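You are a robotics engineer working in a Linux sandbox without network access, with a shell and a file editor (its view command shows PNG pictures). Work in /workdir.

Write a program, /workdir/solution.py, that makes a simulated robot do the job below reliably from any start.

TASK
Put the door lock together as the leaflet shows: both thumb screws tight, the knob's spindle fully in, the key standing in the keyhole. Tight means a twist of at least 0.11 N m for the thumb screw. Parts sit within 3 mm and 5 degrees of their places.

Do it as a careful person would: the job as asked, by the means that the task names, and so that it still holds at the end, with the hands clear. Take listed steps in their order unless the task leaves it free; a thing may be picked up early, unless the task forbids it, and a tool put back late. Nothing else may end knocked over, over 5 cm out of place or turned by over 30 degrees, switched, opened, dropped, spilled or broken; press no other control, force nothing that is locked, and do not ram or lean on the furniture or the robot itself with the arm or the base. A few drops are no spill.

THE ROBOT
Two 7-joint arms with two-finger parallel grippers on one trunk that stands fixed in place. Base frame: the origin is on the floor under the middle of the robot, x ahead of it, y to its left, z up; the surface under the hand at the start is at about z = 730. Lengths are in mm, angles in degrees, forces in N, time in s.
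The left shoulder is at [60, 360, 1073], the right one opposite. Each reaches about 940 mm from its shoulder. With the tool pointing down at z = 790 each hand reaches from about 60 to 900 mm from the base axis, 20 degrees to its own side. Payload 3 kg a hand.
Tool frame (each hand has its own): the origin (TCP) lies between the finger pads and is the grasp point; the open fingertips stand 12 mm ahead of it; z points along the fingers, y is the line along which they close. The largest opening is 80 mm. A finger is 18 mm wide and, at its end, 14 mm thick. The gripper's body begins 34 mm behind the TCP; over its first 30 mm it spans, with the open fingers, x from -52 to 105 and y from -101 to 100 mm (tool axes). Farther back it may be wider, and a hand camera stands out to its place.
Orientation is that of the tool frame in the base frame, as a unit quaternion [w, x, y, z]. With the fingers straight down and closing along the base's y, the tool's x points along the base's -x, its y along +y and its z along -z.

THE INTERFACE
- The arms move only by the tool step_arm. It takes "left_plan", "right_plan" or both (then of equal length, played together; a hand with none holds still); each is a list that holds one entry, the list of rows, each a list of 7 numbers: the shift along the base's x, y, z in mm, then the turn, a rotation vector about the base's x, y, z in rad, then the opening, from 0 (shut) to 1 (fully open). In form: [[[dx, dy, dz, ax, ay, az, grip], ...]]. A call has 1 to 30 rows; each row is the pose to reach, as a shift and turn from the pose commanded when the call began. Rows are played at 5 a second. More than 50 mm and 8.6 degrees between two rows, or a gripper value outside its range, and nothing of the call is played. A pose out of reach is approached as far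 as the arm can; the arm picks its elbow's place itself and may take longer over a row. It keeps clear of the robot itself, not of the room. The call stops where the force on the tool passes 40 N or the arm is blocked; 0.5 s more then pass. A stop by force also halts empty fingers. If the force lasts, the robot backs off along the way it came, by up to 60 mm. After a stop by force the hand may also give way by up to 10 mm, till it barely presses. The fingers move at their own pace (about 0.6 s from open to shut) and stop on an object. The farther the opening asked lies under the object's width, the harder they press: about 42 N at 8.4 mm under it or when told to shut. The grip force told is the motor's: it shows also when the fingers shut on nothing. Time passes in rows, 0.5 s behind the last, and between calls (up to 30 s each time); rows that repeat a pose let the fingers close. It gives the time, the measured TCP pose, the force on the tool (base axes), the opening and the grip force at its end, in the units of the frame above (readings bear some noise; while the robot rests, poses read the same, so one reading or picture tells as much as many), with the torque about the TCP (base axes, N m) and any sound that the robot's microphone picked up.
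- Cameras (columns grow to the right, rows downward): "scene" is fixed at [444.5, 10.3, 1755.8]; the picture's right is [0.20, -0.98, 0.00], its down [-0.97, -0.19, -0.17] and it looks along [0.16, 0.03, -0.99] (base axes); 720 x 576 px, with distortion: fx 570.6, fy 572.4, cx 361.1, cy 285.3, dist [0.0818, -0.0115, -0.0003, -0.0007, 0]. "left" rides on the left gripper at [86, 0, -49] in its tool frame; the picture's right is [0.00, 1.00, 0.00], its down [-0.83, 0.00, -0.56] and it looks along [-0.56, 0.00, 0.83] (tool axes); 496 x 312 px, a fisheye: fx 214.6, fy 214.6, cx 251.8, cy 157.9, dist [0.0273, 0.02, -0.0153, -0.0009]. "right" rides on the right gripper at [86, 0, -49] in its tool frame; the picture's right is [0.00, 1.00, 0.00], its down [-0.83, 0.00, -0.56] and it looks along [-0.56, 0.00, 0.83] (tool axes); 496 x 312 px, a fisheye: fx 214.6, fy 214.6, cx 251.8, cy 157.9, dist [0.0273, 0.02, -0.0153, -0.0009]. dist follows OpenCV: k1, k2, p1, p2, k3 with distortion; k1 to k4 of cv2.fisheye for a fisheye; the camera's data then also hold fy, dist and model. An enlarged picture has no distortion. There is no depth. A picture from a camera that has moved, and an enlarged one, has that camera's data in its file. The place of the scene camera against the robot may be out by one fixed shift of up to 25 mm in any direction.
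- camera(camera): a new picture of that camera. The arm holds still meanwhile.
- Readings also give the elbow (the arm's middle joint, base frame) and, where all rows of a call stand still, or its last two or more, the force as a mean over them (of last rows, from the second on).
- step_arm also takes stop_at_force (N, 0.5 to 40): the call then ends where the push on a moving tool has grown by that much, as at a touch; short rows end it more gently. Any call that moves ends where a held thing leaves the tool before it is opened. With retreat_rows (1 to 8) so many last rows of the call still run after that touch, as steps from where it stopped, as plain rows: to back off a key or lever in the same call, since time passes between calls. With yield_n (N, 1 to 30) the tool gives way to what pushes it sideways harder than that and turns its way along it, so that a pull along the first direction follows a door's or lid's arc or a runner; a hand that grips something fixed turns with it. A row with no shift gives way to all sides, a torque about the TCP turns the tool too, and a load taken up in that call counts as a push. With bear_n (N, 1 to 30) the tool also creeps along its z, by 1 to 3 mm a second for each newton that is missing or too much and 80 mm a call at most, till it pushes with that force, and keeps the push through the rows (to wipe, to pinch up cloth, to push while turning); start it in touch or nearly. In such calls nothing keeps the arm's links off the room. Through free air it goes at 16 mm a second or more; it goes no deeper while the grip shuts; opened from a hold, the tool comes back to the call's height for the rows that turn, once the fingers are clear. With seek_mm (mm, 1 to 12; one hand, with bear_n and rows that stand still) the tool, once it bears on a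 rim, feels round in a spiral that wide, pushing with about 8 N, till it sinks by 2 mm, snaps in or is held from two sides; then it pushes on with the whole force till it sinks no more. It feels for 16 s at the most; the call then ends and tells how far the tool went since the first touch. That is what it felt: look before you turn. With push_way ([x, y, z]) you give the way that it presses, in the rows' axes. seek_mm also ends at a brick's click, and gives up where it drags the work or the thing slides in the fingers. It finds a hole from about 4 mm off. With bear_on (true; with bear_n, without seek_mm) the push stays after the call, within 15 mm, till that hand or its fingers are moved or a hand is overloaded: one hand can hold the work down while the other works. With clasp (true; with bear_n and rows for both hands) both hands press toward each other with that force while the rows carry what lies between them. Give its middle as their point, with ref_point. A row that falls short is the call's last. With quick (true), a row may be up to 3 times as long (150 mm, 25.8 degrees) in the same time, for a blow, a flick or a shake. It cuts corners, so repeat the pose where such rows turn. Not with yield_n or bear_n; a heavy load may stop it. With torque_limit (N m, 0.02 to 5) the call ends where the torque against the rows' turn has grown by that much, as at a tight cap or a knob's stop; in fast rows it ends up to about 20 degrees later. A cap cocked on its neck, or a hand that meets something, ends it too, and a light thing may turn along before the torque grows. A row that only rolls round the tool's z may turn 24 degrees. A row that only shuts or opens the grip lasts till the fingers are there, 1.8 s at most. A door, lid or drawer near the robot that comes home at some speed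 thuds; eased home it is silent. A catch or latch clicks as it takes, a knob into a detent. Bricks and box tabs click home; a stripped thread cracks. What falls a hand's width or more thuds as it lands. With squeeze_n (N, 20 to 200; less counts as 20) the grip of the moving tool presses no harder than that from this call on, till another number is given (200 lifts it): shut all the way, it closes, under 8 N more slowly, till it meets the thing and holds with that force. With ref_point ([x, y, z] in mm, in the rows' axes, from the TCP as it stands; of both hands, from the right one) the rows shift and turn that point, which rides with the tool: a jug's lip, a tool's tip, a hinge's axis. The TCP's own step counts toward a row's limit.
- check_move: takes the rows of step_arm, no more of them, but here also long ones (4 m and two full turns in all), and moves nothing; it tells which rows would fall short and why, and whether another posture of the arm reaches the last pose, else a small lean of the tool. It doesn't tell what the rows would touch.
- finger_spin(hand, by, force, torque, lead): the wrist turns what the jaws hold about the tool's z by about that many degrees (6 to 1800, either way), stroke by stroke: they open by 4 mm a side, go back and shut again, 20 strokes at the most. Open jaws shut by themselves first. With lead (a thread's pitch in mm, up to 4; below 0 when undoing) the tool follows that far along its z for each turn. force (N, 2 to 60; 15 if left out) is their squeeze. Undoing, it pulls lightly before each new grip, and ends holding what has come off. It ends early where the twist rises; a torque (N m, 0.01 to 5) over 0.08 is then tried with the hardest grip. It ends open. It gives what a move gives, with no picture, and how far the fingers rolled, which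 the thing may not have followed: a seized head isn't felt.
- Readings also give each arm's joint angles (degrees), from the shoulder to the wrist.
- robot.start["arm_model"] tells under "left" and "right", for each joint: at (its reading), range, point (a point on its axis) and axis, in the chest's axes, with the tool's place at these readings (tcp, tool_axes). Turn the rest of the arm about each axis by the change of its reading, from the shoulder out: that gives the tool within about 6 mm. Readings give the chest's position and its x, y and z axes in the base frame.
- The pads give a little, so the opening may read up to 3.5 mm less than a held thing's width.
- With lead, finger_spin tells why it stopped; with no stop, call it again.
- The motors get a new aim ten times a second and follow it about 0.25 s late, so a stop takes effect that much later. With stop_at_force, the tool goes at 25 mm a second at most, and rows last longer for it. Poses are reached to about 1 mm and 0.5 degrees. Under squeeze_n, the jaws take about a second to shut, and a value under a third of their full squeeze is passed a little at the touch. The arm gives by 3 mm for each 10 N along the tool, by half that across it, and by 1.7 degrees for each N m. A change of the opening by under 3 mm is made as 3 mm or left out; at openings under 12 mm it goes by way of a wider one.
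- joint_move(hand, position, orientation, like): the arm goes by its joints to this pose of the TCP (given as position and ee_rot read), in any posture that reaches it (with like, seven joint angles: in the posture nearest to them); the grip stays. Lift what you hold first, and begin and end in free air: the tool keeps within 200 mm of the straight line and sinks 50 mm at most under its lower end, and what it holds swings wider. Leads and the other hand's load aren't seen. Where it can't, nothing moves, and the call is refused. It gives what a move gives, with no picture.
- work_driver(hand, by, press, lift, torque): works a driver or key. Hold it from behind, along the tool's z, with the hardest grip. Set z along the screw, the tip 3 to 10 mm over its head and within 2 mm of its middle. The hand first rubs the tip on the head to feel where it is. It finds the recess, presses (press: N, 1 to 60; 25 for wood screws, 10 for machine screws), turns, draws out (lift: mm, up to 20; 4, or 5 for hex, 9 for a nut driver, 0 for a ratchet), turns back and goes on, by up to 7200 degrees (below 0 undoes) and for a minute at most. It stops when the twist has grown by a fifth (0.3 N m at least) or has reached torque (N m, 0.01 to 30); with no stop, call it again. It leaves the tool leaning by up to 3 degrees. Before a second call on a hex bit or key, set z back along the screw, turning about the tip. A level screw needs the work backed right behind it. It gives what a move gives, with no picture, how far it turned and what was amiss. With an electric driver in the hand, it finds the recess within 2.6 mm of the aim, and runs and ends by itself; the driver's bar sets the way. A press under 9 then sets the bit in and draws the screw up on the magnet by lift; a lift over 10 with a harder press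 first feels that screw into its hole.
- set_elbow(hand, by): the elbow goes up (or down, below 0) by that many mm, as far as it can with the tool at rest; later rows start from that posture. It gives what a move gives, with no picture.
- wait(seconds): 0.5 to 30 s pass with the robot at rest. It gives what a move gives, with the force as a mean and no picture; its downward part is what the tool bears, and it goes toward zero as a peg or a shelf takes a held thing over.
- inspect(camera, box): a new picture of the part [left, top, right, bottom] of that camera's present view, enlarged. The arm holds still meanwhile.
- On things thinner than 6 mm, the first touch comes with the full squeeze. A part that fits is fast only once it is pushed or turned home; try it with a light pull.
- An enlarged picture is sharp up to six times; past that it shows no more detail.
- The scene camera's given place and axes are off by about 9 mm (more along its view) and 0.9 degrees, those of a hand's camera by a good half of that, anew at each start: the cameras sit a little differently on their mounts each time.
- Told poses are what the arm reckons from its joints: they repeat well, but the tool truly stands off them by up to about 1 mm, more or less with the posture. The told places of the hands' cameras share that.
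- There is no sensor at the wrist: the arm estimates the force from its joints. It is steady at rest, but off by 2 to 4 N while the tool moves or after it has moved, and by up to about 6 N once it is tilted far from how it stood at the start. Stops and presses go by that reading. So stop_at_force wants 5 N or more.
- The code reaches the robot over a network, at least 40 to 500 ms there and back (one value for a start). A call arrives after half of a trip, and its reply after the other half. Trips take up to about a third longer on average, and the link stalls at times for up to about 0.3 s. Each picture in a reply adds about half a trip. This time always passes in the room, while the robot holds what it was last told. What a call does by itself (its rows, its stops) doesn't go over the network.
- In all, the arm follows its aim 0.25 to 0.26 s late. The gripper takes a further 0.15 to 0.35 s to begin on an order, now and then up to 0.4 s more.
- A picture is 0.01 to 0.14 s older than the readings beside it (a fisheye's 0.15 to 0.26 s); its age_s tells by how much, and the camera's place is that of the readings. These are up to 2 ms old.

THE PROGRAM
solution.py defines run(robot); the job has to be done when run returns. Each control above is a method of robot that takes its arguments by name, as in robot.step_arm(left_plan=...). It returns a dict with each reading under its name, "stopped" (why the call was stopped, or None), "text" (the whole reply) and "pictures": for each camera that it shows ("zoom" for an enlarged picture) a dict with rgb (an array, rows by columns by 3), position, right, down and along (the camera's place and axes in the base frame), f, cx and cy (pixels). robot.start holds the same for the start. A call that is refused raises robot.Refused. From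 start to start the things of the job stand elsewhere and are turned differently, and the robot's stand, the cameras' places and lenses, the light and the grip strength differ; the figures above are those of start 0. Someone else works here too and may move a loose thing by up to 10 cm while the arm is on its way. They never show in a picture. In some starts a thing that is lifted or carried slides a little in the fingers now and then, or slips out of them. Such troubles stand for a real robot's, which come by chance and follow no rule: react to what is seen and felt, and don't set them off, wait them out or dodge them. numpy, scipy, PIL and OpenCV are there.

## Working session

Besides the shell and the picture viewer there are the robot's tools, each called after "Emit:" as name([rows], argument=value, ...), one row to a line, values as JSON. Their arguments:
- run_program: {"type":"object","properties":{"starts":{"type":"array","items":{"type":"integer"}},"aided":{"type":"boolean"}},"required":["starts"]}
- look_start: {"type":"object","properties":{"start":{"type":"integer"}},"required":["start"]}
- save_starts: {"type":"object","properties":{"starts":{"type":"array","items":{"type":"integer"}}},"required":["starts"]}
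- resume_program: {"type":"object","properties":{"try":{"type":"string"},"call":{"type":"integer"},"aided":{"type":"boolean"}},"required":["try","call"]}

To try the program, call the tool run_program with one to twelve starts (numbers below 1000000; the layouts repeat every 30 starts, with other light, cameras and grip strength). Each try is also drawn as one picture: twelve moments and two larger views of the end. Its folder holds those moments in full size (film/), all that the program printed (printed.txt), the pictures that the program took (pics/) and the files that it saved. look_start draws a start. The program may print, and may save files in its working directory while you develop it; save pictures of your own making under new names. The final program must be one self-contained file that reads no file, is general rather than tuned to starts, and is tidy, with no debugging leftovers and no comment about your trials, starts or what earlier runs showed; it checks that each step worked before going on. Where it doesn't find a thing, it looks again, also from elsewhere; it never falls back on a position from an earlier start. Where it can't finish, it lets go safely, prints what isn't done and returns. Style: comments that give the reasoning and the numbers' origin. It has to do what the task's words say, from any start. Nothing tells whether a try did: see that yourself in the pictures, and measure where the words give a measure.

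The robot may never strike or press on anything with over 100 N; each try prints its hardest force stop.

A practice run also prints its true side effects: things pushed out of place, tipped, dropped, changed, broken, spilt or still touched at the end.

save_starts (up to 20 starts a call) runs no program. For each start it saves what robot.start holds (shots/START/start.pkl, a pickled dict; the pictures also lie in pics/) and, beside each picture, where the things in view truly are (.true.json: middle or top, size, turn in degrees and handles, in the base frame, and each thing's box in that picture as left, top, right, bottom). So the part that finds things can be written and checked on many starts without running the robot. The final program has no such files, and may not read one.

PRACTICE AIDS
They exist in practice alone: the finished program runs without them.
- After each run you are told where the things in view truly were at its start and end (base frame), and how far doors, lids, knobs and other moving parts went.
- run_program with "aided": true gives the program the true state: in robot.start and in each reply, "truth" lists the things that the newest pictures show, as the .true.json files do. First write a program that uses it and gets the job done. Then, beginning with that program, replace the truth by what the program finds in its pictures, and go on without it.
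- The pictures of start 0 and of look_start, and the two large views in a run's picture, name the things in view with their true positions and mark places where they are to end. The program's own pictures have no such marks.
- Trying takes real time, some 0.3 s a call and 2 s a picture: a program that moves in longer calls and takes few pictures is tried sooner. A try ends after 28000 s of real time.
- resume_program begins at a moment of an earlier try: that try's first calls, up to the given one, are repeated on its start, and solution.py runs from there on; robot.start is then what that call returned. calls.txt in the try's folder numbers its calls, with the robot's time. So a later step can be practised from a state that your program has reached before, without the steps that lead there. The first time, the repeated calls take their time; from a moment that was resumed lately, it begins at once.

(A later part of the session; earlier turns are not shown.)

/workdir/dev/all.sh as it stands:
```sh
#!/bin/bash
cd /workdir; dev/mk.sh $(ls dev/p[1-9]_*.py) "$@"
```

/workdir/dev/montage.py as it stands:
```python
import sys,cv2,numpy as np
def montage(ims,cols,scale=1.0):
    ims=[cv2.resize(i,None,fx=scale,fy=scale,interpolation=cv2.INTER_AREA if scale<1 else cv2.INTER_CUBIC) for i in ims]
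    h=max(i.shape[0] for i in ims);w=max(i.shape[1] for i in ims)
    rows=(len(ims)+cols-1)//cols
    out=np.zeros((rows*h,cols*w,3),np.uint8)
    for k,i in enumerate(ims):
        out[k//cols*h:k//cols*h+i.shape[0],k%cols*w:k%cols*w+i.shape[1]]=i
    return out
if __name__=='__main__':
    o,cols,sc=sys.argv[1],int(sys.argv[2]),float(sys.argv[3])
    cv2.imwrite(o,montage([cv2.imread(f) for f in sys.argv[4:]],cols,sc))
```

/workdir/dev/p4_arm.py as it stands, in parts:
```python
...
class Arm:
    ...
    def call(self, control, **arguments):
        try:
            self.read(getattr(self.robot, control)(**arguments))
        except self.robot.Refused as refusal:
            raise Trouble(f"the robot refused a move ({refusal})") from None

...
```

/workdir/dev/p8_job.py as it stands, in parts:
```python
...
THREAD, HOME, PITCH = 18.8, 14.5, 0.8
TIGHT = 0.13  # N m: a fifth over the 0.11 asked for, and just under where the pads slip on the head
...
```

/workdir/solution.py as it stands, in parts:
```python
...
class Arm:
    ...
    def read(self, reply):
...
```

```bash
cd /workdir; cat dev/p7_hands.py dev/p8_job.py
```

```text
# ----------------------------------------------------------------------------
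# Handling.
# ----------------------------------------------------------------------------


class Hands(Sight):
    """Takes things, puts them down and puts them into the lock."""

    subject = None  # the thing in work

    def check_hold(self, arm):
        """Measures how the load lies in the fingers. It can only slide and turn between the pads."""
        thing = arm.load
        if not arm.holds():
            raise Trouble(f"the {thing.name} has left the fingers")
        own = [arm.own_view(view) for view in arm.look(np.r_[thing.points - 3, thing.points + 3])]
        others = [(other.shape, inv(arm.T) @ other.T) for other in self.bench.near(thing.points, 5, [thing])
                  if other.depth(thing.points, 6) > 0]
        near, far, frame = (0.5, 0.4, 0.5, 0.6, 1.2, 1.2), (3, 0.7, 3, 1.5, 7, 4), pose(z=6)
        fit = measure(thing.shape, arm.hold, own, near, others, frame, 1)
        slid = measure(thing.shape, arm.hold, own, far, others, frame, 3)
        if gap(slid.T, fit.T, thing.kind.skin) > 1:
            slid = measure(thing.shape, slid.T, own, near, others, frame, 1)
            fit = slid if slid.support > fit.support + 0.06 else fit
        if fit.support < SURE:
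            raise Trouble(f"the {thing.name} does not show in the fingers")
        if thing.name == "knob" and not others:
            fit.T = best_yaw(SPINDLE, fit.T, own, [(KNOB, fit.T)], 90).T
        arm.hold, thing.T = fit.T, arm.T @ fit.T

    def check_lock(self, arm, spread):
        """Measures where the lock stands, if the load lets enough of it show."""
        lock = self.lock()
        fit = measure(lock.shape, lock.T, arm.look(lock.points, 0.55), spread, self.occluders(lock.points, lock))
        if fit.support > SURE:
            self.settle(lock, fit.T)
        elif fit.count > 150:
            raise Trouble("the lock is not where it was")

    def trim(self, arm, goal, keys):
        """The pose next to goal that puts keys (tool frame) best. The arm moves in whole
        millimetres and half degrees, so the choice is among those steps from where it stands."""
        turn = np.rint(2 * twist(goal @ inv(arm.T))[3:]) / 2
        options = []
        for yaw in (0, -0.5, 0.5):
            T = pose(*arm.T[:3, 3]) @ nudge(np.r_[0, 0, 0, turn + [0, 0, yaw]]) @ pose(*-arm.T[:3, 3]) @ arm.T
            T = pose(*np.rint((apply(goal, keys) - apply(T, keys)).mean(0))) @ T
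            options.append((np.square(apply(goal, keys) - apply(T, keys))[:, :2].sum() + 0.04 * abs(yaw), T))
        return min(options, key=lambda option: option[0])[1]

    def reach_around(self, thing, move):
        """Looks at the thing from two heights on the way down, and brings the open fingers around it."""
        arm, grasp, planned, self.subject = move.arm, move.grasp, thing.T, thing
        self.use(arm)
        low = max(28, thing.points[:, 2].max() + 8 + TIP - (thing.T @ grasp.T)[2, 3])
        tilt = 0.3 if tilt_of(thing.T) < 1.5 and thing.name != "cover" else 1.5
        views = []
        for height, spread in ((low + 85, (3, 3, 2.5 * tilt, tilt, tilt, 3)), (low, (1, 1, 1, tilt, tilt, 1.5))):
            self.travel(arm, arm.within_reach(raised(thing.T @ grasp.T, height)), min(OPEN, move.opening + 20))
            views += arm.look(np.r_[thing.points - 8, thing.points + 8])
            if not self.locate(thing, views, spread, 3) or gap(thing.T, planned, thing.kind.skin) > 7:
                raise Trouble(f"the {thing.name} is not where it was")
        goal = self.trim(arm, thing.T @ grasp.T, np.array([(0, -10, 8), (0, 10, 8)]))
        arm.opening = move.opening
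        arm.play(arm.between(arm.T, raised(goal, low)) + [raised(goal, low)] * 3)
        if arm.go(goal, step=5, stop_at_force=8) and arm.T[2, 3] > goal[2, 3] + 1.5:
            raise Trouble(f"the fingers met something on the way down to the {thing.name}")

    def take(self, thing, move):
        """Grips the thing, lifts it a little and sees how it lies in the fingers."""
        arm, grasp = move.arm, move.grasp
        self.reach_around(thing, move)
        hold = inv(arm.T) @ thing.T
        arm.open_to(0)
        if not -4.5 < arm.width - grasp.width < 1.5 or arm.width < 0.2:
            raise Trouble(f"the fingers closed to {arm.width:.1f} mm, not on the {thing.name}")
        # Closing has centred it between the pads, and a round thing also in their grooves.
        x, y, _ = apply(hold @ grasp.T, [0, 0, 6])
        arm.grab(thing, pose(-x if thing.kind.axis and not grasp.leans else 0, -y) @ hold)
        thing.seat = None
        arm.reach(raised(arm.T, 14), step=4)
        arm.reach(raised(arm.T, max(0, self.bench.depth(thing.points, 2, [thing]) + 8)), step=6)
        self.check_hold(arm)

    def let_go(self, arm, width, side=1.5):
        arm.load = None
        arm.open_to(width + 2 * side)
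        self.rise(arm)

    def rise(self, arm):
        """Straight up, till the fingers are well over the thing in work."""
        arm.reach(raised(arm.T, np.clip(self.subject.points[:, 2].max() + 8 + TIP - arm.T[2, 3], 30, 60)), step=8)

    def set_down(self, move):
        """Puts the load on the table at the move's goal."""
        arm, thing = move.arm, move.arm.load
        self.travel(arm, raised(move.goal, 22) @ inv(arm.hold))
        self.check_hold(arm)
        goal = raised(move.goal, move.drop) @ inv(arm.hold)
        arm.reach(raised(goal, 20))
        if arm.go(goal, step=3, stop_at_force=7) and arm.holds() and arm.T[2, 3] > goal[2, 3] + 3.5:
            self.add("something", pose(*apply(move.goal, thing.shape.middle)[:2], self.bench.table))
            raise Trouble(f"something lies where the {thing.name} was to go")
        self.settle(thing, move.goal)
        self.let_go(arm, move.grasp.width, 3)

    def insert(self, move, seat):
        """Lowers the load into its seat (a pose in the case's frame), still holding it. Where it
        lands on something, it is lifted, measured anew and tried again, then a little to each side."""
        arm, thing = move.arm, move.arm.load

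        def tool(height, aside=(0, 0)):
            return raised(self.case.T @ pose(*aside) @ seat, height) @ inv(arm.hold)

        def check(spread):
            self.check_hold(arm)
            self.check_lock(arm, spread)

        clear = max(0, self.bench.depth(apply(self.case.T @ seat, thing.kind.skin), 4, [thing])) + 4
        self.travel(arm, arm.within_reach(tool(clear + 40)))
        check((2, 2, 1, 0.15, 0.15, 1))
        for aside in ((0, 0), (0, 0), (0.8, 0), (-0.8, 0), (0, 0.8), (0, -0.8)):
            arm.reach(tool(clear), step=15)
            check((0.4, 0.4, 0.4, 0.1, 0.1, 0.3))
            held = Grasp(inv(arm.hold), move.grasp.width)
            if gap(held.T, move.grasp.T, FINGER_POINTS) > 1.5:
                release = self.bench.release(arm, thing, held, self.case.T @ seat, thing.kind.drops)
                if not release:
                    raise Trouble(f"the {thing.name} has slid too far in the fingers")
                move.drop = release[1]
            goal = self.trim(arm, tool(move.drop, aside), apply(arm.hold, thing.kind.keys))
            arm.go(raised(goal, round(arm.T[2, 3] - goal[2, 3])))
            stopped = arm.go(goal, step=2, stop_at_force=7)
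            check((0.6, 0.6, 0.4, 0.1, 0.1, 0.5))
            over = apply(inv(self.case.T) @ thing.T, thing.kind.keys) - apply(seat, thing.kind.keys)
            log('insert', bool(stopped), over.round(1).tolist(), arm.force)
            if over[:, 2].max() < move.drop + 1.3:
                return
            arm.reach(raised(arm.T, max(0, clear - over[:, 2].min())), step=4)
        raise Trouble(f"the {thing.name} does not go in")


# ----------------------------------------------------------------------------
# The job.
# ----------------------------------------------------------------------------

# A screw meets its thread with the tip 18.8 mm up, and is home at 14.5 mm. The thread is M5 x 0.8.
THREAD, HOME, PITCH = 18.8, 14.5, 0.8
TIGHT = 0.13  # N m: a fifth over the 0.11 asked for, and just under where the pads slip on the head
# The leaflet's steps: each part with its seat in the case's frame.
STEPS = [("dead bolt", pose(27.7, -13, FLOOR)), *(("lever", pose(*PIVOT, FLOOR + 2.85 * k)) for k in (1, 2, 3)),
         ("latch bolt", pose(52.3, 34.1, FLOOR)), ("follower", pose(*HUB, FLOOR)), ("spring", pose(*SPRING_PIN, FLOOR)),
         ("cover", pose(z=RIM)), *(("thumb screw", pose(*at, THREAD - 0.5)) for at in BOSSES),
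         ("knob", pose(*HUB, 6.1)), ("key", pose(*KEYHOLE, FLOOR))]


class Stuck(Exception):
    """The job cannot go on."""


class Job(Hands):
    def __init__(self, robot):
        super().__init__(robot)
        self.done = 0  # how many of the steps

    def persist(self, step, *arguments):
        """Repeats a step till it tells that it is done; after trouble, finds out how things stand first."""
        troubled, last = False, "it does not come right"
        for _ in range(10):
            try:
                if troubled:
                    self.recover()
                troubled = False
                if step(*arguments):
                    return
            except Trouble as trouble:
                troubled, last = True, trouble
                log('TROUBLE', trouble)
                print(f"Trying again: {trouble}.")
        raise Stuck(last)

    def put_away(self, arm):
        """Sets the load down on a free place near by."""
        thing = arm.load
        arm.reach(raised(arm.T, max(0, self.bench.depth(thing.points, 2, [thing]) + 8)), step=5)
        held = Move(0, arm, Grasp(inv(arm.hold), arm.gripped + 1), 0)
        move = self.bench.detour(thing, [held], thing.middle, lambda T: 0)
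        if not move:
            raise Stuck(f"there is no place to set the {thing.name} down")
        self.set_down(move)

    def recover(self):
        """Empties the hands, then makes sure of the thing in work and of the lock."""
        for arm in self.arms:
            if arm.holds():
                self.put_away(arm)
            elif arm.T[2, 3] < self.bench.table + 150:
                arm.load = None
                arm.open_to(max(arm.width + 5, arm.opening))
                arm.go(raised(arm.T, 40), step=8)
            arm.load = None
        for thing in dict.fromkeys([self.lock(), self.subject]):
            if thing and thing.name != "leaflet":
                self.find_again(thing)

    def find_again(self, thing):
        rests = self.bench.depth(thing.points, 1, [thing]) > -3
        T = self.confirm(thing.name, [(1, thing.T, ASKEW if tilt_of(thing.T) > 2 else LEVEL)] * rests, thing, 2)
        T = self.search(thing.name, thing) if T is None else T
        if T is None:
            raise Stuck(f"the {thing.name} cannot be found")
        log('found again', thing.name, T[:3, 3], 'tilt', round(tilt_of(T)), 'moved', round(gap(T, thing.T, thing.kind.skin)))
        self.settle(thing, T)

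    def get_bearings(self):
        """Calibrates both cameras and finds the things."""
        self.case, self.bench.things, shots, views = None, [], {}, []
        for arm in self.arms:
            self.use(arm)
            shots[arm] = self.see_fingers(arm)
            views += self.survey(arm)
        self.case, heights = self.add("case", self.find_case(views)[0]), []
        for arm in self.arms[::-1]:
            if not self.calibrate(arm, shots[arm]):
                self.case = None
                raise Trouble("the case does not show from near by")
            heights.append(self.case.T[2, 3])
            log('calibrated', arm.name, twist(arm.mounting), self.case.T[:3, 3], yaw_of(self.case.T))
        self.bench.table = float(np.mean(heights))
        self.find_parts(views)
        return True

    def set_aside(self, thing, place):
        """Takes a loose part off another, or out of the room that the work at place needs."""
        bench = self.bench
        bench.reserved = Thing("workplace", place)
        move = bench.detour(thing, bench.takes(thing, thing.T, bench.usable(thing)), thing.middle, lambda T: 0)
        bench.reserved = None
        if not move:
            raise Stuck(f"there is no place to set the {thing.name} aside")
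        log('== aside', thing.name, move.arm.name, move.goal[:3, 3], 'cost', round(move.cost, 1))
        self.take(thing, move)
        self.set_down(move)

    def find_missing(self):
        """Searches again for a part that the first look missed; it may lie under the cover."""
        missing = [name for name in LOOSE if not self.bench.all(name)]
        if missing:
            T = self.search(missing[0])
            if T is None:
                self.set_aside(self.bench.all("cover")[0], self.bench.all("cover")[0].T)
                T = self.search(missing[0])
            if T is None:
                raise Stuck(f"the {missing[0]} cannot be found")
            self.add(missing[0], T)
        return len(missing) < 2

    def make_room(self):
        """Takes the cover off any part that it lies on, and brings the case where both hands reach all of it."""
        bench, case, cover = self.bench, self.case, self.bench.all("cover")[0]
        place, blocking = bench.workplace(case)
        if place is None:
            raise Stuck("there is no room to work")
        log('workplace', place[:2, 3], yaw_of(place), [b.name for b in blocking])
        if any(cover.depth(thing.points, 0) > 0 for thing in bench.things if thing.name in LOOSE and thing is not cover):
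            blocking = [cover]
        if blocking:
            self.set_aside(blocking[0], place)
            return False
        if place is not case.T:
            move = bench.cheapest(case, bench.takes(case, case.T, case.kind.grasps)[:10], [place], [0])
            self.take(case, move)
            self.set_down(move)
            self.check_lock(move.arm, (2, 2, 1, 0.15, 0.15, 1))
        return True

    def sits(self, thing, seat):
        """Whether a part is well within the 3 mm and 5 degrees allowed; if so, it is noted as part of the lock."""
        off = twist(inv(self.case.T @ seat) @ thing.T)
        off[5] = wrap(off[5], 360 / len(thing.kind.turns)) * (thing.name != "thumb screw")
        if norm(off[:3]) < 2 and norm(off[3:]) < 3.5:
            thing.seat = seat @ pose(*off[:2], 0, off[5])
            thing.T = self.case.T @ thing.seat
        return thing.seat is not None

    def install(self, name, seat):
        """One go at a step: the part into its seat, or else to a place where it can be taken better."""
        bench, goals = self.bench, [self.case.T @ seat @ pose(yaw=turn) for turn in KINDS[name].turns]
        loose = [thing for thing in bench.all(name) if thing.seat is None]
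        if any(self.sits(thing, seat) for thing in loose):
            return True
        # A part that has ended up on the lock comes first: it is in the way of the others.
        loose = [thing for thing in loose if bench.covers(self.case, self.case.T, [thing])] or loose
        routes = [route for route in ((*bench.route(thing, goals), thing) for thing in loose) if route[0]]
        if not routes:
            raise Stuck(f"no hand can bring the {name} to its place")
        move, final, thing = min(routes, key=lambda route: route[0].cost + 5 * (not route[1]))
        arm = move.arm
        log('==', name, arm.name, final, 'cost', round(move.cost, 1), 'grasp', move.grasp.T[:3, 3], np.round(np.r_[lean_and_heading(move.grasp.T)]), move.opening, move.drop)
        self.take(thing, move)
        if not final:
            self.set_down(move)
            return False
        if name == "knob":  # only now is it known how the spindle is turned
            move = bench.cheapest(thing, [Move(0, arm, Grasp(inv(arm.hold), move.grasp.width), 0)], goals, [0])
            if not move:
                raise Trouble("the knob cannot be put in as it is held")
        seat = inv(self.case.T) @ move.goal
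        self.insert(move, seat)
        self.let_go(arm, move.grasp.width)
        self.check_lock(arm, (0.6, 0.6, 0.5, 0.1, 0.1, 0.5))
        thing.T = self.case.T @ seat
        if not self.locate(thing, arm.look(np.r_[thing.points - 3, thing.points + 3]), (1, 1, 1, 1, 1, 2)):
            raise Trouble(f"the {name} does not show in its seat")
        log('seated', twist(inv(self.case.T @ seat) @ thing.T))
        return self.sits(thing, seat)

    def screw_height(self, arm, screw):
        """Measures how high a screw stands in its hole, from the hand above it."""
        self.check_lock(arm, (2, 2, 0.5, 0.1, 0.1, 1.5))
        views = arm.look(np.r_[screw.points - 4, screw.points + 4])
        fit = measure(SCREW, screw.T, views, (0.2, 0.2, 2.5, 0.3, 0.3, 0.1), self.occluders(screw.points, screw))
        if fit.support < SURE:
            screw.seat = None
            raise Stuck("a thumb screw has left its hole")
        screw.seat = pose(*screw.seat[:2, 3], (inv(self.case.T) @ fit.T)[2, 3])
        screw.T = self.case.T @ screw.seat
        return screw.seat[2, 3]

    def tighten(self, screw):
        """One go at turning a screw home: done when the wrist has felt the twist and the head is seen to be down."""
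        self.subject = screw
        moves = self.bench.takes(screw, screw.T, screw.kind.grasps)
        if not moves:
            raise Stuck("no hand can reach a thumb screw")
        move = min(moves, key=lambda move: move.cost + abs(move.arm.roll(screw.T @ move.grasp.T)[0]) / 60
                   + norm(move.arm.T[:3, 3] - screw.middle) / 200)
        arm = move.arm
        self.use(arm)
        self.travel(arm, raised(screw.T @ move.grasp.T, 30), 26)
        upright = hand_at((0, 0, 0), lean_and_heading(arm.T)[1])
        height = self.screw_height(arm, screw)
        goal = self.trim(arm, pose(*apply(screw.T, move.grasp.T[:3, 3])) @ upright, np.zeros((1, 3)))
        arm.go(raised(goal, 30))
        if arm.go(goal, step=5, stop_at_force=8) and arm.T[2, 3] > goal[2, 3] + 1.5:
            raise Trouble("the fingers met something on the way down to a thumb screw")
        # A turn more than it should take; no more, since slipping pads climb off the head.
        left, felt = 360 * (max(0, height - HOME) / PITCH + 1), False
        while left > 30 and not arm.reply["stopped"]:
            arm.call("finger_spin", hand=arm.name, by=min(left, 900), lead=PITCH, torque=TIGHT)
            left -= max(arm.reply["fingers rolled"], 90)
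            felt = "torque asked for" in str(arm.reply["stopped"])
        arm.opening = max(arm.width, 24)
        self.rise(arm)
        height = self.screw_height(arm, screw)
        log('screw', height, felt, self.case.T[:2, 3], yaw_of(self.case.T))
        return felt and height < HOME + 1.2

    def run(self):
        for step in (self.get_bearings, self.find_missing, self.make_room):
            self.persist(step)
        self.assemble()

    def assemble(self):
        for name, seat in STEPS[self.done:]:
            save_state(self, self.done)
            self.persist(self.install, name, seat)
            if name == "thumb screw":
                self.persist(self.tighten, min(self.bench.all(name), key=lambda screw: norm(screw.T[:3, 3] - apply(self.case.T, seat[:3, 3]))))
            self.done += 1

    def withdraw(self):
        """Lets go of what is still held, as low as it will go, and takes both hands away."""
        for arm in self.arms:
            try:
                if arm.holds():
                    arm.go(raised(arm.T, self.bench.table - arm.T[2, 3]), step=4, stop_at_force=7)
                    self.let_go(arm, arm.width, 4)
                arm.load = None
                self.park(arm)
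            except Trouble as trouble:
                print(f"While withdrawing: {trouble}.")


def run(robot):
    job = Job(Spy(robot))
    try:
        job.run()
        print("The lock is put together.")
    except Stuck as reason:
        log('STUCK', reason)
        print(f"Stopped, because {reason}. Not done: {', '.join(name for name, _ in STEPS[job.done:])}.")
    finally:
        job.withdraw()
```

```bash
cd /workdir; cat dev/hooks.py dev/ckpt.py dev/lib.py dev/mk.sh; ls runs; df -h /workdir | tail -1
```

```text
# ---- dev only ----
import pickle, os, time
np.set_printoptions(precision=2, suppress=True, linewidth=200)
LOG = open('log.txt', 'w'); COUNT = [0]; CLOCK = [0]
def log(*a):
    print(f'[{CLOCK[0]:.0f}s c{CALLS[0]}]', *a, file=LOG, flush=True)
CALLS = [0]
class Spy:
    def __init__(s, robot): s._r = robot; s.start = robot.start; s.Refused = robot.Refused
    def __getattr__(s, name):
        f = getattr(s._r, name)
        def g(**kw):
            r = f(**kw); CALLS[0] += 1; CLOCK[0] = r.get('t', CLOCK[0])
            if r.get('truth'): s.truth = r['truth']
            if name == 'finger_spin': log('  keys', [k for k in r if not k.startswith(('left', 'right'))]) if CALLS[0] % 50 == 0 or not hasattr(Spy, 'seen') else 0; Spy.seen = 1
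            extra = [l for l in r['text'].split('\n') if not l.startswith(('t:', 'left_', 'right_', 'chest', 'left joints', 'right joints')) and l.strip()]
            if extra and name != 'inspect': log('  !', name, {k: v for k, v in kw.items() if 'plan' not in k}, ' | '.join(extra).replace('; the commanded pose now lies on the row\'s line, as far along as the tool got', '')[:400])
            return r
        return g
def name_of(shape): return next((k.name for k in KINDS.values() if k.shape is shape), 'other')
_measure = measure
def measure(shape, T, views, spread, others=(), frame=None, tries=2):
    fit = _measure(shape, T, views, spread, others, frame, tries)
    fr = pose(*apply(T, shape.middle)) if frame is None else frame
    COUNT[0] += 1
    sd = np.sqrt(np.diag(np.linalg.inv(fit.information + np.diag(1 / np.square(spread)))))
    log(f'  fit {COUNT[0]} {name_of(shape)} {"hand" if views[0].told is MOUNT else ""} v{len(views)} n{fit.count} s{fit.support:.2f} d', twist(inv(fr) @ fit.T @ inv(T) @ fr), 'sd', sd)
    v = max(views[-4:], key=lambda v: len(v.samples(shape, fit.T, (), 12)[0]) * v.f); im = cv2.resize(v.rgb[:, :, ::-1], None, fx=1.5, fy=1.5, interpolation=cv2.INTER_CUBIC)
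    p, d = v.samples(shape, fit.T, others, 5)
    for q in v.pixels(apply(inv(v.camera) @ fit.T, p)): cv2.circle(im, tuple(np.int32(((q + .5) * 1.5 - .5) * 16)), 10, (255, 0, 255), -1, cv2.LINE_AA, 4)
    cv2.putText(im, f'{COUNT[0]} {name_of(shape)} {fit.support:.2f}', (5, 20), 0, 0.7, (255, 0, 0), 2)
    os.makedirs('fits', exist_ok=True); cv2.imwrite(f'fits/{COUNT[0]:03d}.jpg', im)
    return fit
def true_things(truth, table=730):
    names = {'lock case': 'case', 'lock lever': 'lever', 'square-holed follower': 'follower', 'latch spring': 'spring', 'lock cover': 'cover', 'door knob': 'knob', 'iron key': 'key'}
    out = []
    for t in truth:
        n = names.get(t['name'], t['name'])
        if n not in KINDS: continue
        sh = KINDS[n].shape; z = t['foot_top_z'][0]
        out.append(Thing(n, pose(*t['centre'][:2], z, t['yaw']) @ pose(*-sh.middle[:2])))
    return out
# dev checkpoints: state saved before each step, for resume_program
def save_state(job, tag):
    st=dict(table=job.bench.table, outline=job.bench.outline, things=[(t.name,t.T,t.seat) for t in job.bench.things],
            arms=[(a.mounting,a.wood,a.bias,a.opening) for a in job.arms], calls=CALLS[0], t=CLOCK[0])
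    pickle.dump(st,open(f'state_{tag}.pkl','wb')); log('## checkpoint',tag,'call',CALLS[0])
def load_state(job, st):
    job.bench.table, job.bench.outline = st['table'], st['outline']
    for n,T,seat in st['things']: job.add(n,T).seat=seat
    job.case=job.bench.all('case')[0]
    for a,(m,w,b,o) in zip(job.arms,st['arms']): a.mounting,a.wood,a.bias,a.opening=m,w,b,o; a.read(job.robot.start)
    CALLS[0]=st['calls']
def resumed(robot, start):
    spy=Spy(robot); old=pickle.load(open(start,'rb'))
    spy.start={**old, **robot.start, 'pictures': old['pictures']}
    return spy
import sys,pickle,glob,json,time,types
sys.path.insert(0,'/workdir/dev')
import os
for f in ('p1_geom','p2_view','p3_models','p4_arm','p5_plan','p6_find','p7_hands','p8_job'):
    if os.path.exists(f'/workdir/dev/{f}.py'): exec(compile(open(f'/workdir/dev/{f}.py').read(),f,'exec'))
from montage import montage
np.set_printoptions(precision=2,suppress=True,linewidth=200)
def pics(d,pat='*_zoom.json'):
    out=[]
    for f in sorted(glob.glob(d+'/pics/'+pat)):
        p=json.load(open(f)); p['rgb']=cv2.imread(f[:-4]+'png')[:,:,::-1].copy(); p['file']=f; out.append(p)
    return out
def fakearm(n): return types.SimpleNamespace(name=n,mounting=np.eye(4))
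def survey(n,wide=False):
    d=[d for k in ('009','011','012','013') for d in glob.glob(f'/workdir/runs/{k}_start{n}')][0]
    A=[fakearm('left'),fakearm('right')]
    V=[View(p,A[i//10]) for i,p in enumerate(pics(d)) if wide or p['f']>500]
    if os.path.exists(f'/workdir/dev/cal/{n}.pkl'):
        for a,x in zip(A,pickle.load(open(f'/workdir/dev/cal/{n}.pkl','rb'))): a.mounting=nudge(x)
    for a in A: a.wood=np.median(np.vstack([hues(v.tone[::8,::8]).reshape(-1,2) for v in V if v.arm is a]),0)
    return V
def truth(n):
    out={}
    for c in ('scene','left','right'):
        for x in json.load(open(f'/workdir/shots/{n}/pics/000_{c}.true.json'))['things']: out[(x['name'],tuple(x['centre']))]=x
    return list(out.values())
def draw(v,items,scale=2,label=None,crop=False,dots=True):
    im=cv2.resize(v.rgb[:,:,::-1],None,fx=scale,fy=scale,interpolation=cv2.INTER_CUBIC); U=[]
    for k,(shape,T) in enumerate(items):
        p,d=v.samples(shape,T,[x for j,x in enumerate(items) if j!=k],spacing=4)
        uv=v.pixels(apply(inv(v.camera)@T,p)); U.append(uv)
        for p in uv if dots else []: cv2.circle(im,tuple(np.int32(((p+0.5)*scale-0.5)*16)),10,[(255,0,0),(0,0,255),(0,200,0),(255,0,255)][k%4],-1,cv2.LINE_AA,4)
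    if crop and len(U[0]):
        lo=np.maximum(U[0].min(0)-15,0)*scale; hi=(U[0].max(0)+15)*scale; im=im[int(lo[1]):int(hi[1]),int(lo[0]):int(hi[0])].copy()
    if label is not None: cv2.putText(im,str(label),(5,20),0,0.6,(255,0,0),2)
    return im
def true_things(truth):
    names = {'lock case': 'case', 'lock lever': 'lever', 'square-holed follower': 'follower', 'latch spring': 'spring', 'lock cover': 'cover', 'door knob': 'knob', 'iron key': 'key','lock leaflet':'leaflet'}
    out = []
    for t in truth:
        n = names.get(t['name'], t['name'])
        if n not in KINDS: continue
        sh = KINDS[n].shape; z = t['foot_top_z'][0]
        T=pose(*t['centre'][:2], z, t['yaw']) @ pose(*-sh.middle[:2])
        if n=='leaflet': T=pose(*t['centre'][:2], z, t['yaw']+90) @ pose(*-sh.middle[:2])
        if t['tilt']>2:
            if n=='knob': T=pose(*t['centre'], t['yaw'],t['tilt']) @ pose(*-sh.middle)
            else: T=pose(*t['centre'], t['yaw']) @ pose(*-sh.middle)
        out.append(Thing(n,T))
    return out
class FakeRobot:
    def __init__(s,n): s.start=pickle.load(open(f'/workdir/shots/{n}/start.pkl','rb'))
def plot(B,extra=(),scale=0.45):
    im=np.full((int(700*scale),int(1400*scale),3),255,np.uint8)
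    px=lambda P:np.int32(np.c_[700-P[:,1],1150-P[:,0]]*scale)
    if B.outline is not None: cv2.polylines(im,[px(B.outline.reshape(-1,2))],True,(0,150,0))
    for t,c in [(t,(0,0,0)) for t in B.things]+[(t,(0,0,255)) for t in extra]:
        for q in px(t.points): 
            if 0<=q[1]<im.shape[0] and 0<=q[0]<im.shape[1]: im[q[1],q[0]]=c
    return im
#!/bin/bash
cd /workdir; cat "$@" > solution.py; python3 -c "import ast;ast.parse(open('solution.py').read())"
002_start1
004_start17
005_start0
006_start0
007_start0
008_start0
009_start0
010_start0
011_start1
011_start10
011_start11
011_start12
011_start2
011_start3
011_start4
011_start5
011_start6
011_start7
011_start8
011_start9
012_start13
012_start14
012_start15
012_start16
012_start17
012_start18
012_start19
012_start20
012_start21
013_start22
013_start23
013_start24
013_start25
013_start26
013_start27
013_start28
013_start29
014_start0
014_start13
014_start3
014_start8
015_start0
016_start0
017_start0
018_start0
019_start0
020_start0
021_start0
022_start0
/dev/vda        252G  2.7G   79G   4% /
```

```bash
cd /workdir; grep -h -i "spin" runs/02[0-2]_start0/log.txt runs/019_start0/log.txt | cut -c1-420 | head -12; grep -rn "rolled" dev/e*.py dev/old_p7.py | head; cat dev/e11.py; ls runs/022_start0 | head -20; head -c 1500 runs/022_start0/calls.txt
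```

```text
[621s c2]   ! finger_spin {'hand': 'left', 'by': 360, 'lead': 0.8, 'torque': 0.05} fingers rolled: 166.0 | strokes: 5 | stopped: the twist at the wrist rose to the torque asked for
[643s c4]   ! finger_spin {'hand': 'left', 'by': 360, 'lead': 0.01, 'torque': 0.08} fingers rolled: 12.0 | strokes: 2 | stopped: the twist at the wrist rose to the torque asked for
[656s c6]   ! finger_spin {'hand': 'left', 'by': 360, 'lead': 0.01, 'torque': 0.11} fingers rolled: 2.0 | strokes: 2 | stopped: the twist at the wrist rose to the torque asked for
[713s c8]   ! finger_spin {'hand': 'left', 'by': 360, 'lead': 0.01, 'torque': 0.14} fingers rolled: 256.0 | strokes: 7 | stopped: the twist at the wrist rose to the torque asked for
[756s c10]   ! finger_spin {'hand': 'left', 'by': 360, 'lead': 0.01, 'torque': 0.14} fingers rolled: 360.0 | strokes: 6
[790s c12]   ! finger_spin {'hand': 'left', 'by': 360, 'lead': 0.01, 'torque': 0.18} fingers rolled: 360.0 | strokes: 3
[821s c14]   ! finger_spin {'hand': 'left', 'by': 360, 'lead': 0.01, 'torque': 0.25} fingers rolled: 360.0 | strokes: 3
[865s c16]   ! finger_spin {'hand': 'left', 'by': 360, 'lead': 0.01, 'torque': 0.4} fingers rolled: 360.0 | strokes: 4
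[906s c18]   ! finger_spin {'hand': 'left', 'by': 360, 'lead': 0.01, 'torque': 0.8} fingers rolled: 212.0 | strokes: 3 | stopped: the grip shut on nothing
[521s c94]   ! finger_spin {'hand': 'left', 'by': 1800, 'lead': 0.8, 'torque': 0.14} fingers rolled: 1080.0 | strokes: 7
[521s c94] spin [686.42  43.08 769.8 ] 25.0
[584s c95]   ! finger_spin {'hand': 'left', 'by': 1800, 'lead': 0.8, 'torque': 0.14} fingers rolled: 900.0 | strokes: 6
def run(robot):
    job=Job(resumed(robot,'/workdir/shots/0/start.pkl')); L=job.arms[0]; robot=job.robot
    def show(tag):
        r=robot.camera(camera='left'); tr={t['name']:t for t in sorted(r['truth'],key=lambda t:-abs(t['centre'][0]-685))}
        log(tag,[(n,tr[n]['centre'],tr[n]['yaw']) for n in ('thumb screw','lock cover') if n in tr],L.T[:3,3])
        return tr
    log(show('start')['thumb screw'])
    for tq in (0.05,0.08,0.11,0.14,0.14,0.18,0.25,0.4,0.8):
        L.read(robot.finger_spin(hand='left',by=360,lead=0.8 if tq<0.06 else 0.01,torque=tq)); show(tq)
calls.txt
film
film.png
log.txt
pics
printed.txt
solution.py
1 2.6 s step_arm
2 5.4 s step_arm
3 8.0 s step_arm
4 10.1 s step_arm
5 10.2 s inspect
6 11.9 s step_arm
7 12.0 s inspect
8 13.5 s step_arm
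9 13.7 s inspect
10 19.9 s step_arm
11 21.3 s step_arm
12 21.4 s inspect
13 21.6 s inspect
14 21.8 s inspect
15 22.0 s inspect
16 24.5 s step_arm
17 24.6 s inspect
18 24.8 s inspect
19 25.0 s inspect
20 25.2 s inspect
21 30.5 s step_arm
22 33.1 s step_arm
23 34.6 s step_arm
24 34.7 s inspect
25 36.4 s step_arm
26 36.5 s inspect
27 38.0 s step_arm
28 38.1 s inspect
29 44.3 s step_arm
30 45.7 s step_arm
31 45.8 s inspect
32 46.0 s inspect
33 46.2 s inspect
34 46.4 s inspect
35 48.9 s step_arm
36 49.0 s inspect
37 49.2 s inspect
38 49.4 s inspect
39 49.6 s inspect
40 61.2 s step_arm
41 61.3 s inspect
42 66.9 s step_arm
43 68.3 s step_arm
44 68.4 s inspect
45 71.1 s step_arm
46 71.3 s inspect
47 76.8 s step_arm
48 80.3 s step_arm
49 80.4 s inspect
50 86.0 s step_arm
51 87.4 s step_arm
52 87.5 s inspect
53 91.8 s step_arm
54 92.0 s inspect
55 106.0 s step_arm
56 109.1 s step_arm
57 109.3 s inspect
58 113.1 s step_arm
59 116.6 s step_arm
60 116.8 s inspect
61 120.0 s step_arm
62 120.2 s inspect
63 121.3 s step_arm
64 121.5 s inspect
65 123.5 s step_arm
66 123.6 s inspect
67 124.8 s step_arm
68 125.0 s inspect
69 127.7 s step_arm
70 127.9 s inspect
71 131.7 s step_arm
72 135.5 s step_arm
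73 135.6 s inspect
74 138.0 s step_arm
75 138.1 s inspect
76 144.0 s step_arm
77 147.3 s step_arm
78 147.4 s inspect
79 149.5 s step_arm
80 149.6 s inspect
81 15
```

```bash
cd /workdir; python3 - <<'E'
import re
p='dev/p8_job.py'; s=open(p).read()
s=s.replace('''        left, felt = 360 * (max(0, height - HOME) / PITCH + 1), False
        while left > 30 and not arm.reply["stopped"]:
            arm.call("finger_spin", hand=arm.name, by=min(left, 900), lead=PITCH, torque=TIGHT)
            left -= max(arm.reply["fingers rolled"], 90)
            felt = "torque asked for" in str(arm.reply["stopped"])
''','''        left, stopped = 360 * (max(0, height - HOME) / PITCH + 1), None
        while left > 30 and not stopped:
            arm.call("finger_spin", hand=arm.name, by=min(left, 900), lead=PITCH, torque=TIGHT)
            left -= max(arm.reply["fingers rolled"], 90)
            stopped = arm.reply["stopped"]
        felt = "torque asked for" in str(stopped)
''')
open(p,'w').write(s)
E
dev/all.sh dev/hooks.py dev/ckpt.py; wc solution.py
```

```text
  1915  12717 102517 solution.py
```

Emit:
run_program(starts=[31,32,33,38])

```text
start 31: the program crashed; ended at 296 s after 225 calls; force stops 0; side effects: none; picture: runs/023_start31/film.png
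truly, at the start (base frame, mm): lock case middle [693.0, 50.0, 742.0], turned 122.0 degrees; dead bolt middle [599.0, 369.0, 737.0], turned -68.0 degrees; latch bolt middle [689.0, 338.0, 737.0], turned 98.0 degrees; square-holed follower middle [686.0, -128.0, 739.0], turned -162.0 degrees; latch spring middle [611.0, 224.0, 737.0], turned -9.0 degrees; lock lever middle [782.0, 335.0, 751.0], turned 0.0 degrees; lock lever middle [782.0, 280.0, 751.0], turned 0.0 degrees; lock lever middle [782.0, 225.0, 751.0], turned 0.0 degrees; lock cover middle [815.0, -306.0, 746.0], turned -88.0 degrees; door knob middle [567.0, -213.0, 767.0], turned 50.0 degrees; iron key middle [675.0, -305.0, 774.0], turned -108.0 degrees; thumb screw middle [703.0, -219.0, 767.0], turned -108.0 degrees; thumb screw middle [689.0, -262.0, 767.0], turned -108.0 degrees; screw holder middle [680.0, -290.0, 748.0], turned -108.0 degrees; lever holder middle [785.0, 280.0, 740.0], turned -90.0 degrees; lock leaflet middle [968.0, 133.0, 863.0], turned -97.0 degrees
truly, at the end (base frame, mm): lock case middle [671.0, 44.0, 742.0], turned -90.0 degrees; dead bolt middle [656.0, 15.0, 740.0], turned -90.0 degrees; latch bolt middle [689.0, 338.0, 737.0], turned 98.0 degrees; square-holed follower middle [686.0, -128.0, 739.0], turned -162.0 degrees; latch spring middle [611.0, 224.0, 737.0], turned -9.0 degrees; lock lever middle [658.0, 36.0, 737.0], turned -90.0 degrees; lock lever middle [658.0, 35.0, 740.0], turned -90.0 degrees; lock lever middle [783.0, 224.0, 751.0], turned -2.0 degrees; lock cover middle [815.0, -306.0, 746.0], turned -88.0 degrees; door knob middle [567.0, -213.0, 767.0], turned 50.0 degrees; iron key middle [675.0, -305.0, 774.0], turned -108.0 degrees; thumb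 screw middle [703.0, -219.0, 767.0], turned -108.0 degrees; thumb screw middle [689.0, -262.0, 767.0], turned -108.0 degrees; screw holder middle [680.0, -290.0, 748.0], turned -108.0 degrees
Trying again: the left hand did not get where it was sent (stopped in row 5 (left hand): the held thing left the tool; the commanded pose is now the measured one).
Traceback (most recent call last):
  File "solution.py", line 1852, in run
    job.run()
    ~~~~~~~^^
  File "solution.py", line 1826, in run
    self.assemble()
    ~~~~~~~~~~~~~^^
  File "solution.py", line 1831, in assemble
    self.persist(self.install, name, seat)
    ~~~~~~~~~~~~^^^^^^^^^^^^^^^^^^^^^^^^^^
  File "solution.py", line 1635, in persist
    self.recover()
    ~~~~~~~~~~~~^^
  File "solution.py", line 1667, in recover
    self.find_again(thing)
    ~~~~~~~~~~~~~~~^^^^^^^
  File "solution.py", line 1671, in find_again
    T = self.confirm(thing.name, [(1, thing.T, ASKEW if tilt_of(thing.T) > 2 else LEVEL)] * rests, thing, 2)
                                 ~~~~~~~~~~~~~~~~~~~~~~~~~~~~~~~~~~~~~~~~~~~~~~~~~~~~~~~~~^~~~~~~
TypeError: can't multiply sequence by non-int of type 'numpy.bool'

start 32: the program crashed; ended at 438 s after 233 calls; force stops 0; side effects: none; picture: runs/023_start32/film.png
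truly, at the start (base frame, mm): lock case middle [660.0, 32.0, 742.0], turned -12.0 degrees; dead bolt middle [643.0, 430.0, 737.0], turned -90.0 degrees; latch bolt middle [692.0, 203.0, 737.0], turned -122.0 degrees; square-holed follower middle [602.0, 140.0, 739.0], turned 75.0 degrees; latch spring middle [811.0, -49.0, 737.0], turned -132.0 degrees; lock lever middle [806.0, 282.0, 751.0], turned 13.0 degrees; lock lever middle [818.0, 228.0, 751.0], turned 13.0 degrees; lock lever middle [830.0, 174.0, 751.0], turned 13.0 degrees; lock cover middle [791.0, -194.0, 755.0], turned -100.0 degrees; door knob middle [574.0, -149.0, 767.0], turned 9.0 degrees; iron key middle [660.0, -207.0, 774.0], turned -97.0 degrees; thumb screw middle [670.0, -118.0, 767.0], turned -97.0 degrees; thumb screw middle [665.0, -162.0, 767.0], turned -97.0 degrees; screw holder middle [662.0, -192.0, 748.0], turned -97.0 degrees; lever holder middle [821.0, 229.0, 740.0], turned -77.0 degrees; cover holder middle [814.0, -210.0, 739.0], turned -106.0 degrees
truly, at the end (base frame, mm): lock case middle [660.0, 14.0, 742.0], turned 90.0 degrees; dead bolt middle [675.0, 43.0, 740.0], turned 90.0 degrees; latch bolt middle [628.0, 31.0, 740.0], turned 90.0 degrees; square-holed follower middle [668.0, 194.0, 739.0], turned 72.0 degrees; latch spring middle [811.0, -49.0, 737.0], turned -132.0 degrees; lock lever middle [673.0, 23.0, 737.0], turned 90.0 degrees; lock lever middle [673.0, 22.0, 740.0], turned 89.0 degrees; lock lever middle [673.0, 23.0, 743.0], turned 90.0 degrees; lock cover middle [791.0, -194.0, 755.0], turned -100.0 degrees; door knob middle [574.0, -149.0, 767.0], turned 9.0 degrees; iron key middle [660.0, -207.0, 774.0], turned -97.0 degrees; thumb screw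 middle [670.0, -118.0, 767.0], turned -97.0 degrees; thumb screw middle [665.0, -162.0, 767.0], turned -97.0 degrees
Trying again: the follower is not where it was.
Traceback (most recent call last):
  File "solution.py", line 1852, in run
    job.run()
    ~~~~~~~^^
  File "solution.py", line 1826, in run
    self.assemble()
    ~~~~~~~~~~~~~^^
  File "solution.py", line 1831, in assemble
    self.persist(self.install, name, seat)
    ~~~~~~~~~~~~^^^^^^^^^^^^^^^^^^^^^^^^^^
  File "solution.py", line 1635, in persist
    self.recover()
    ~~~~~~~~~~~~^^
  File "solution.py", line 1667, in recover
    self.find_again(thing)
    ~~~~~~~~~~~~~~~^^^^^^^
  File "solution.py", line 1671, in find_again
    T = self.confirm(thing.name, [(1, thing.T, ASKEW if tilt_of(thing.T) > 2 else LEVEL)] * rests, thing, 2)
                                 ~~~~~~~~~~~~~~~~~~~~~~~~~~~~~~~~~~~~~~~~~~~~~~~~~~~~~~~~~^~~~~~~
TypeError: can't multiply sequence by non-int of type 'numpy.bool'

start 33: the program crashed; ended at 577 s after 370 calls; force stops 0; side effects: none; picture: runs/023_start33/film.png
truly, at the start (base frame, mm): lock case middle [728.0, 76.0, 742.0], turned -2.0 degrees; dead bolt middle [644.0, 469.0, 737.0], turned -39.0 degrees; latch bolt middle [603.0, 21.0, 737.0], turned 84.0 degrees; square-holed follower middle [648.0, 335.0, 739.0], turned 119.0 degrees; latch spring middle [568.0, 269.0, 737.0], turned 79.0 degrees; lock lever middle [781.0, 307.0, 751.0], turned -13.0 degrees; lock lever middle [769.0, 253.0, 751.0], turned -13.0 degrees; lock lever middle [757.0, 200.0, 751.0], turned -13.0 degrees; lock cover middle [763.0, -267.0, 737.0], turned -4.0 degrees; door knob middle [685.0, -395.0, 767.0], turned 60.0 degrees; iron key middle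 [626.0, -227.0, 774.0], turned -82.0 degrees; thumb screw middle [614.0, -138.0, 767.0], turned -82.0 degrees; thumb screw middle [620.0, -182.0, 767.0], turned -82.0 degrees; screw holder middle [624.0, -212.0, 748.0], turned -82.0 degrees; lever holder middle [772.0, 253.0, 740.0], turned -103.0 degrees; cover holder middle [791.0, -138.0, 739.0], turned -107.0 degrees
truly, at the end (base frame, mm): lock case middle [710.0, -1.0, 742.0], turned -120.0 degrees; dead bolt middle [683.0, -18.0, 740.0], turned -120.0 degrees; latch bolt middle [729.0, -31.0, 740.0], turned -121.0 degrees; square-holed follower middle [746.0, 21.0, 742.0], turned -120.0 degrees; latch spring middle [715.0, -25.0, 740.0], turned -119.0 degrees; lock lever middle [695.0, -2.0, 737.0], turned -119.0 degrees; lock lever middle [695.0, -2.0, 740.0], turned -119.0 degrees; lock lever middle [695.0, -2.0, 743.0], turned -119.0 degrees; lock cover middle [608.0, 129.0, 737.0], turned 90.0 degrees; door knob middle [685.0, -395.0, 767.0], turned 60.0 degrees; iron key middle [626.0, -227.0, 774.0], turned -82.0 degrees; thumb screw middle [614.0, -138.0, 767.0], turned -82.0 degrees; thumb screw middle [620.0, -182.0, 767.0], turned -82.0 degrees; screw holder middle [624.0, -212.0, 748.0], turned -82.0 degrees
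Trying again: the right hand did not get where it was sent (None).
Traceback (most recent call last):
  File "solution.py", line 1852, in run
    job.run()
    ~~~~~~~^^
  File "solution.py", line 1826, in run
    self.assemble()
    ~~~~~~~~~~~~~^^
  File "solution.py", line 1831, in assemble
    self.persist(self.install, name, seat)
    ~~~~~~~~~~~~^^^^^^^^^^^^^^^^^^^^^^^^^^
  File "solution.py", line 1635, in persist
    self.recover()
    ~~~~~~~~~~~~^^
  File "solution.py", line 1667, in recover
    self.find_again(thing)
    ~~~~~~~~~~~~~~~^^^^^^^
  File "solution.py", line 1671, in find_again
    T = self.confirm(thing.name, [(1, thing.T, ASKEW if tilt_of(thing.T) > 2 else LEVEL)] * rests, thing, 2)
                                 ~~~~~~~~~~~~~~~~~~~~~~~~~~~~~~~~~~~~~~~~~~~~~~~~~~~~~~~~~^~~~~~~
TypeError: can't multiply sequence by non-int of type 'numpy.bool'

start 38: the program ran to its end; ended at 1208 s after 647 calls; force stops 0; side effects: none; picture: runs/023_start38/film.png
truly, at the start (base frame, mm): lock case middle [786.0, 15.0, 742.0], turned 104.0 degrees; dead bolt middle [594.0, 252.0, 737.0], turned -169.0 degrees; latch bolt middle [620.0, 62.0, 737.0], turned 150.0 degrees; square-holed follower middle [685.0, 157.0, 739.0], turned 37.0 degrees; latch spring middle [860.0, -191.0, 737.0], turned -69.0 degrees; lock lever middle [781.0, 282.0, 751.0], turned -8.0 degrees; lock lever middle [773.0, 228.0, 751.0], turned -8.0 degrees; lock lever middle [765.0, 173.0, 751.0], turned -8.0 degrees; lock cover middle [772.0, -311.0, 737.0], turned 167.0 degrees; door knob middle [575.0, -381.0, 767.0], turned -87.0 degrees; iron key middle [627.0, -233.0, 774.0], turned -82.0 degrees; thumb screw middle [614.0, -144.0, 767.0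], turned -82.0 degrees; thumb screw middle [621.0, -188.0, 767.0], turned -82.0 degrees; screw holder middle [625.0, -218.0, 748.0], turned -82.0 degrees; lever holder middle [777.0, 227.0, 740.0], turned -98.0 degrees; cover holder middle [770.0, -170.0, 739.0], turned -90.0 degrees
truly, at the end (base frame, mm): lock case middle [682.0, 17.0, 742.0], turned -119.0 degrees; dead bolt middle [655.0, -1.0, 740.0], turned -120.0 degrees; latch bolt middle [703.0, -13.0, 740.0], turned -120.0 degrees; square-holed follower middle [717.0, 39.0, 742.0], turned -120.0 degrees; latch spring middle [687.0, -8.0, 740.0], turned -120.0 degrees; lock lever middle [667.0, 16.0, 737.0], turned -119.0 degrees; lock lever middle [666.0, 16.0, 740.0], turned -120.0 degrees; lock lever middle [667.0, 16.0, 743.0], turned -120.0 degrees; lock cover middle [682.0, 17.0, 758.0], turned -119.0 degrees; door knob middle [713.0, 41.0, 773.0], turned -122.0 degrees; iron key middle [650.0, 26.0, 771.0], turned -120.0 degrees; thumb screw middle [662.0, -41.0, 754.0], turned -118.0 degrees; thumb screw middle [679.0, 87.0, 754.0], turned -127.0 degrees; screw holder middle [625.0, -218.0, 748.0], turned -82.0 degrees
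The lock is put together.
```

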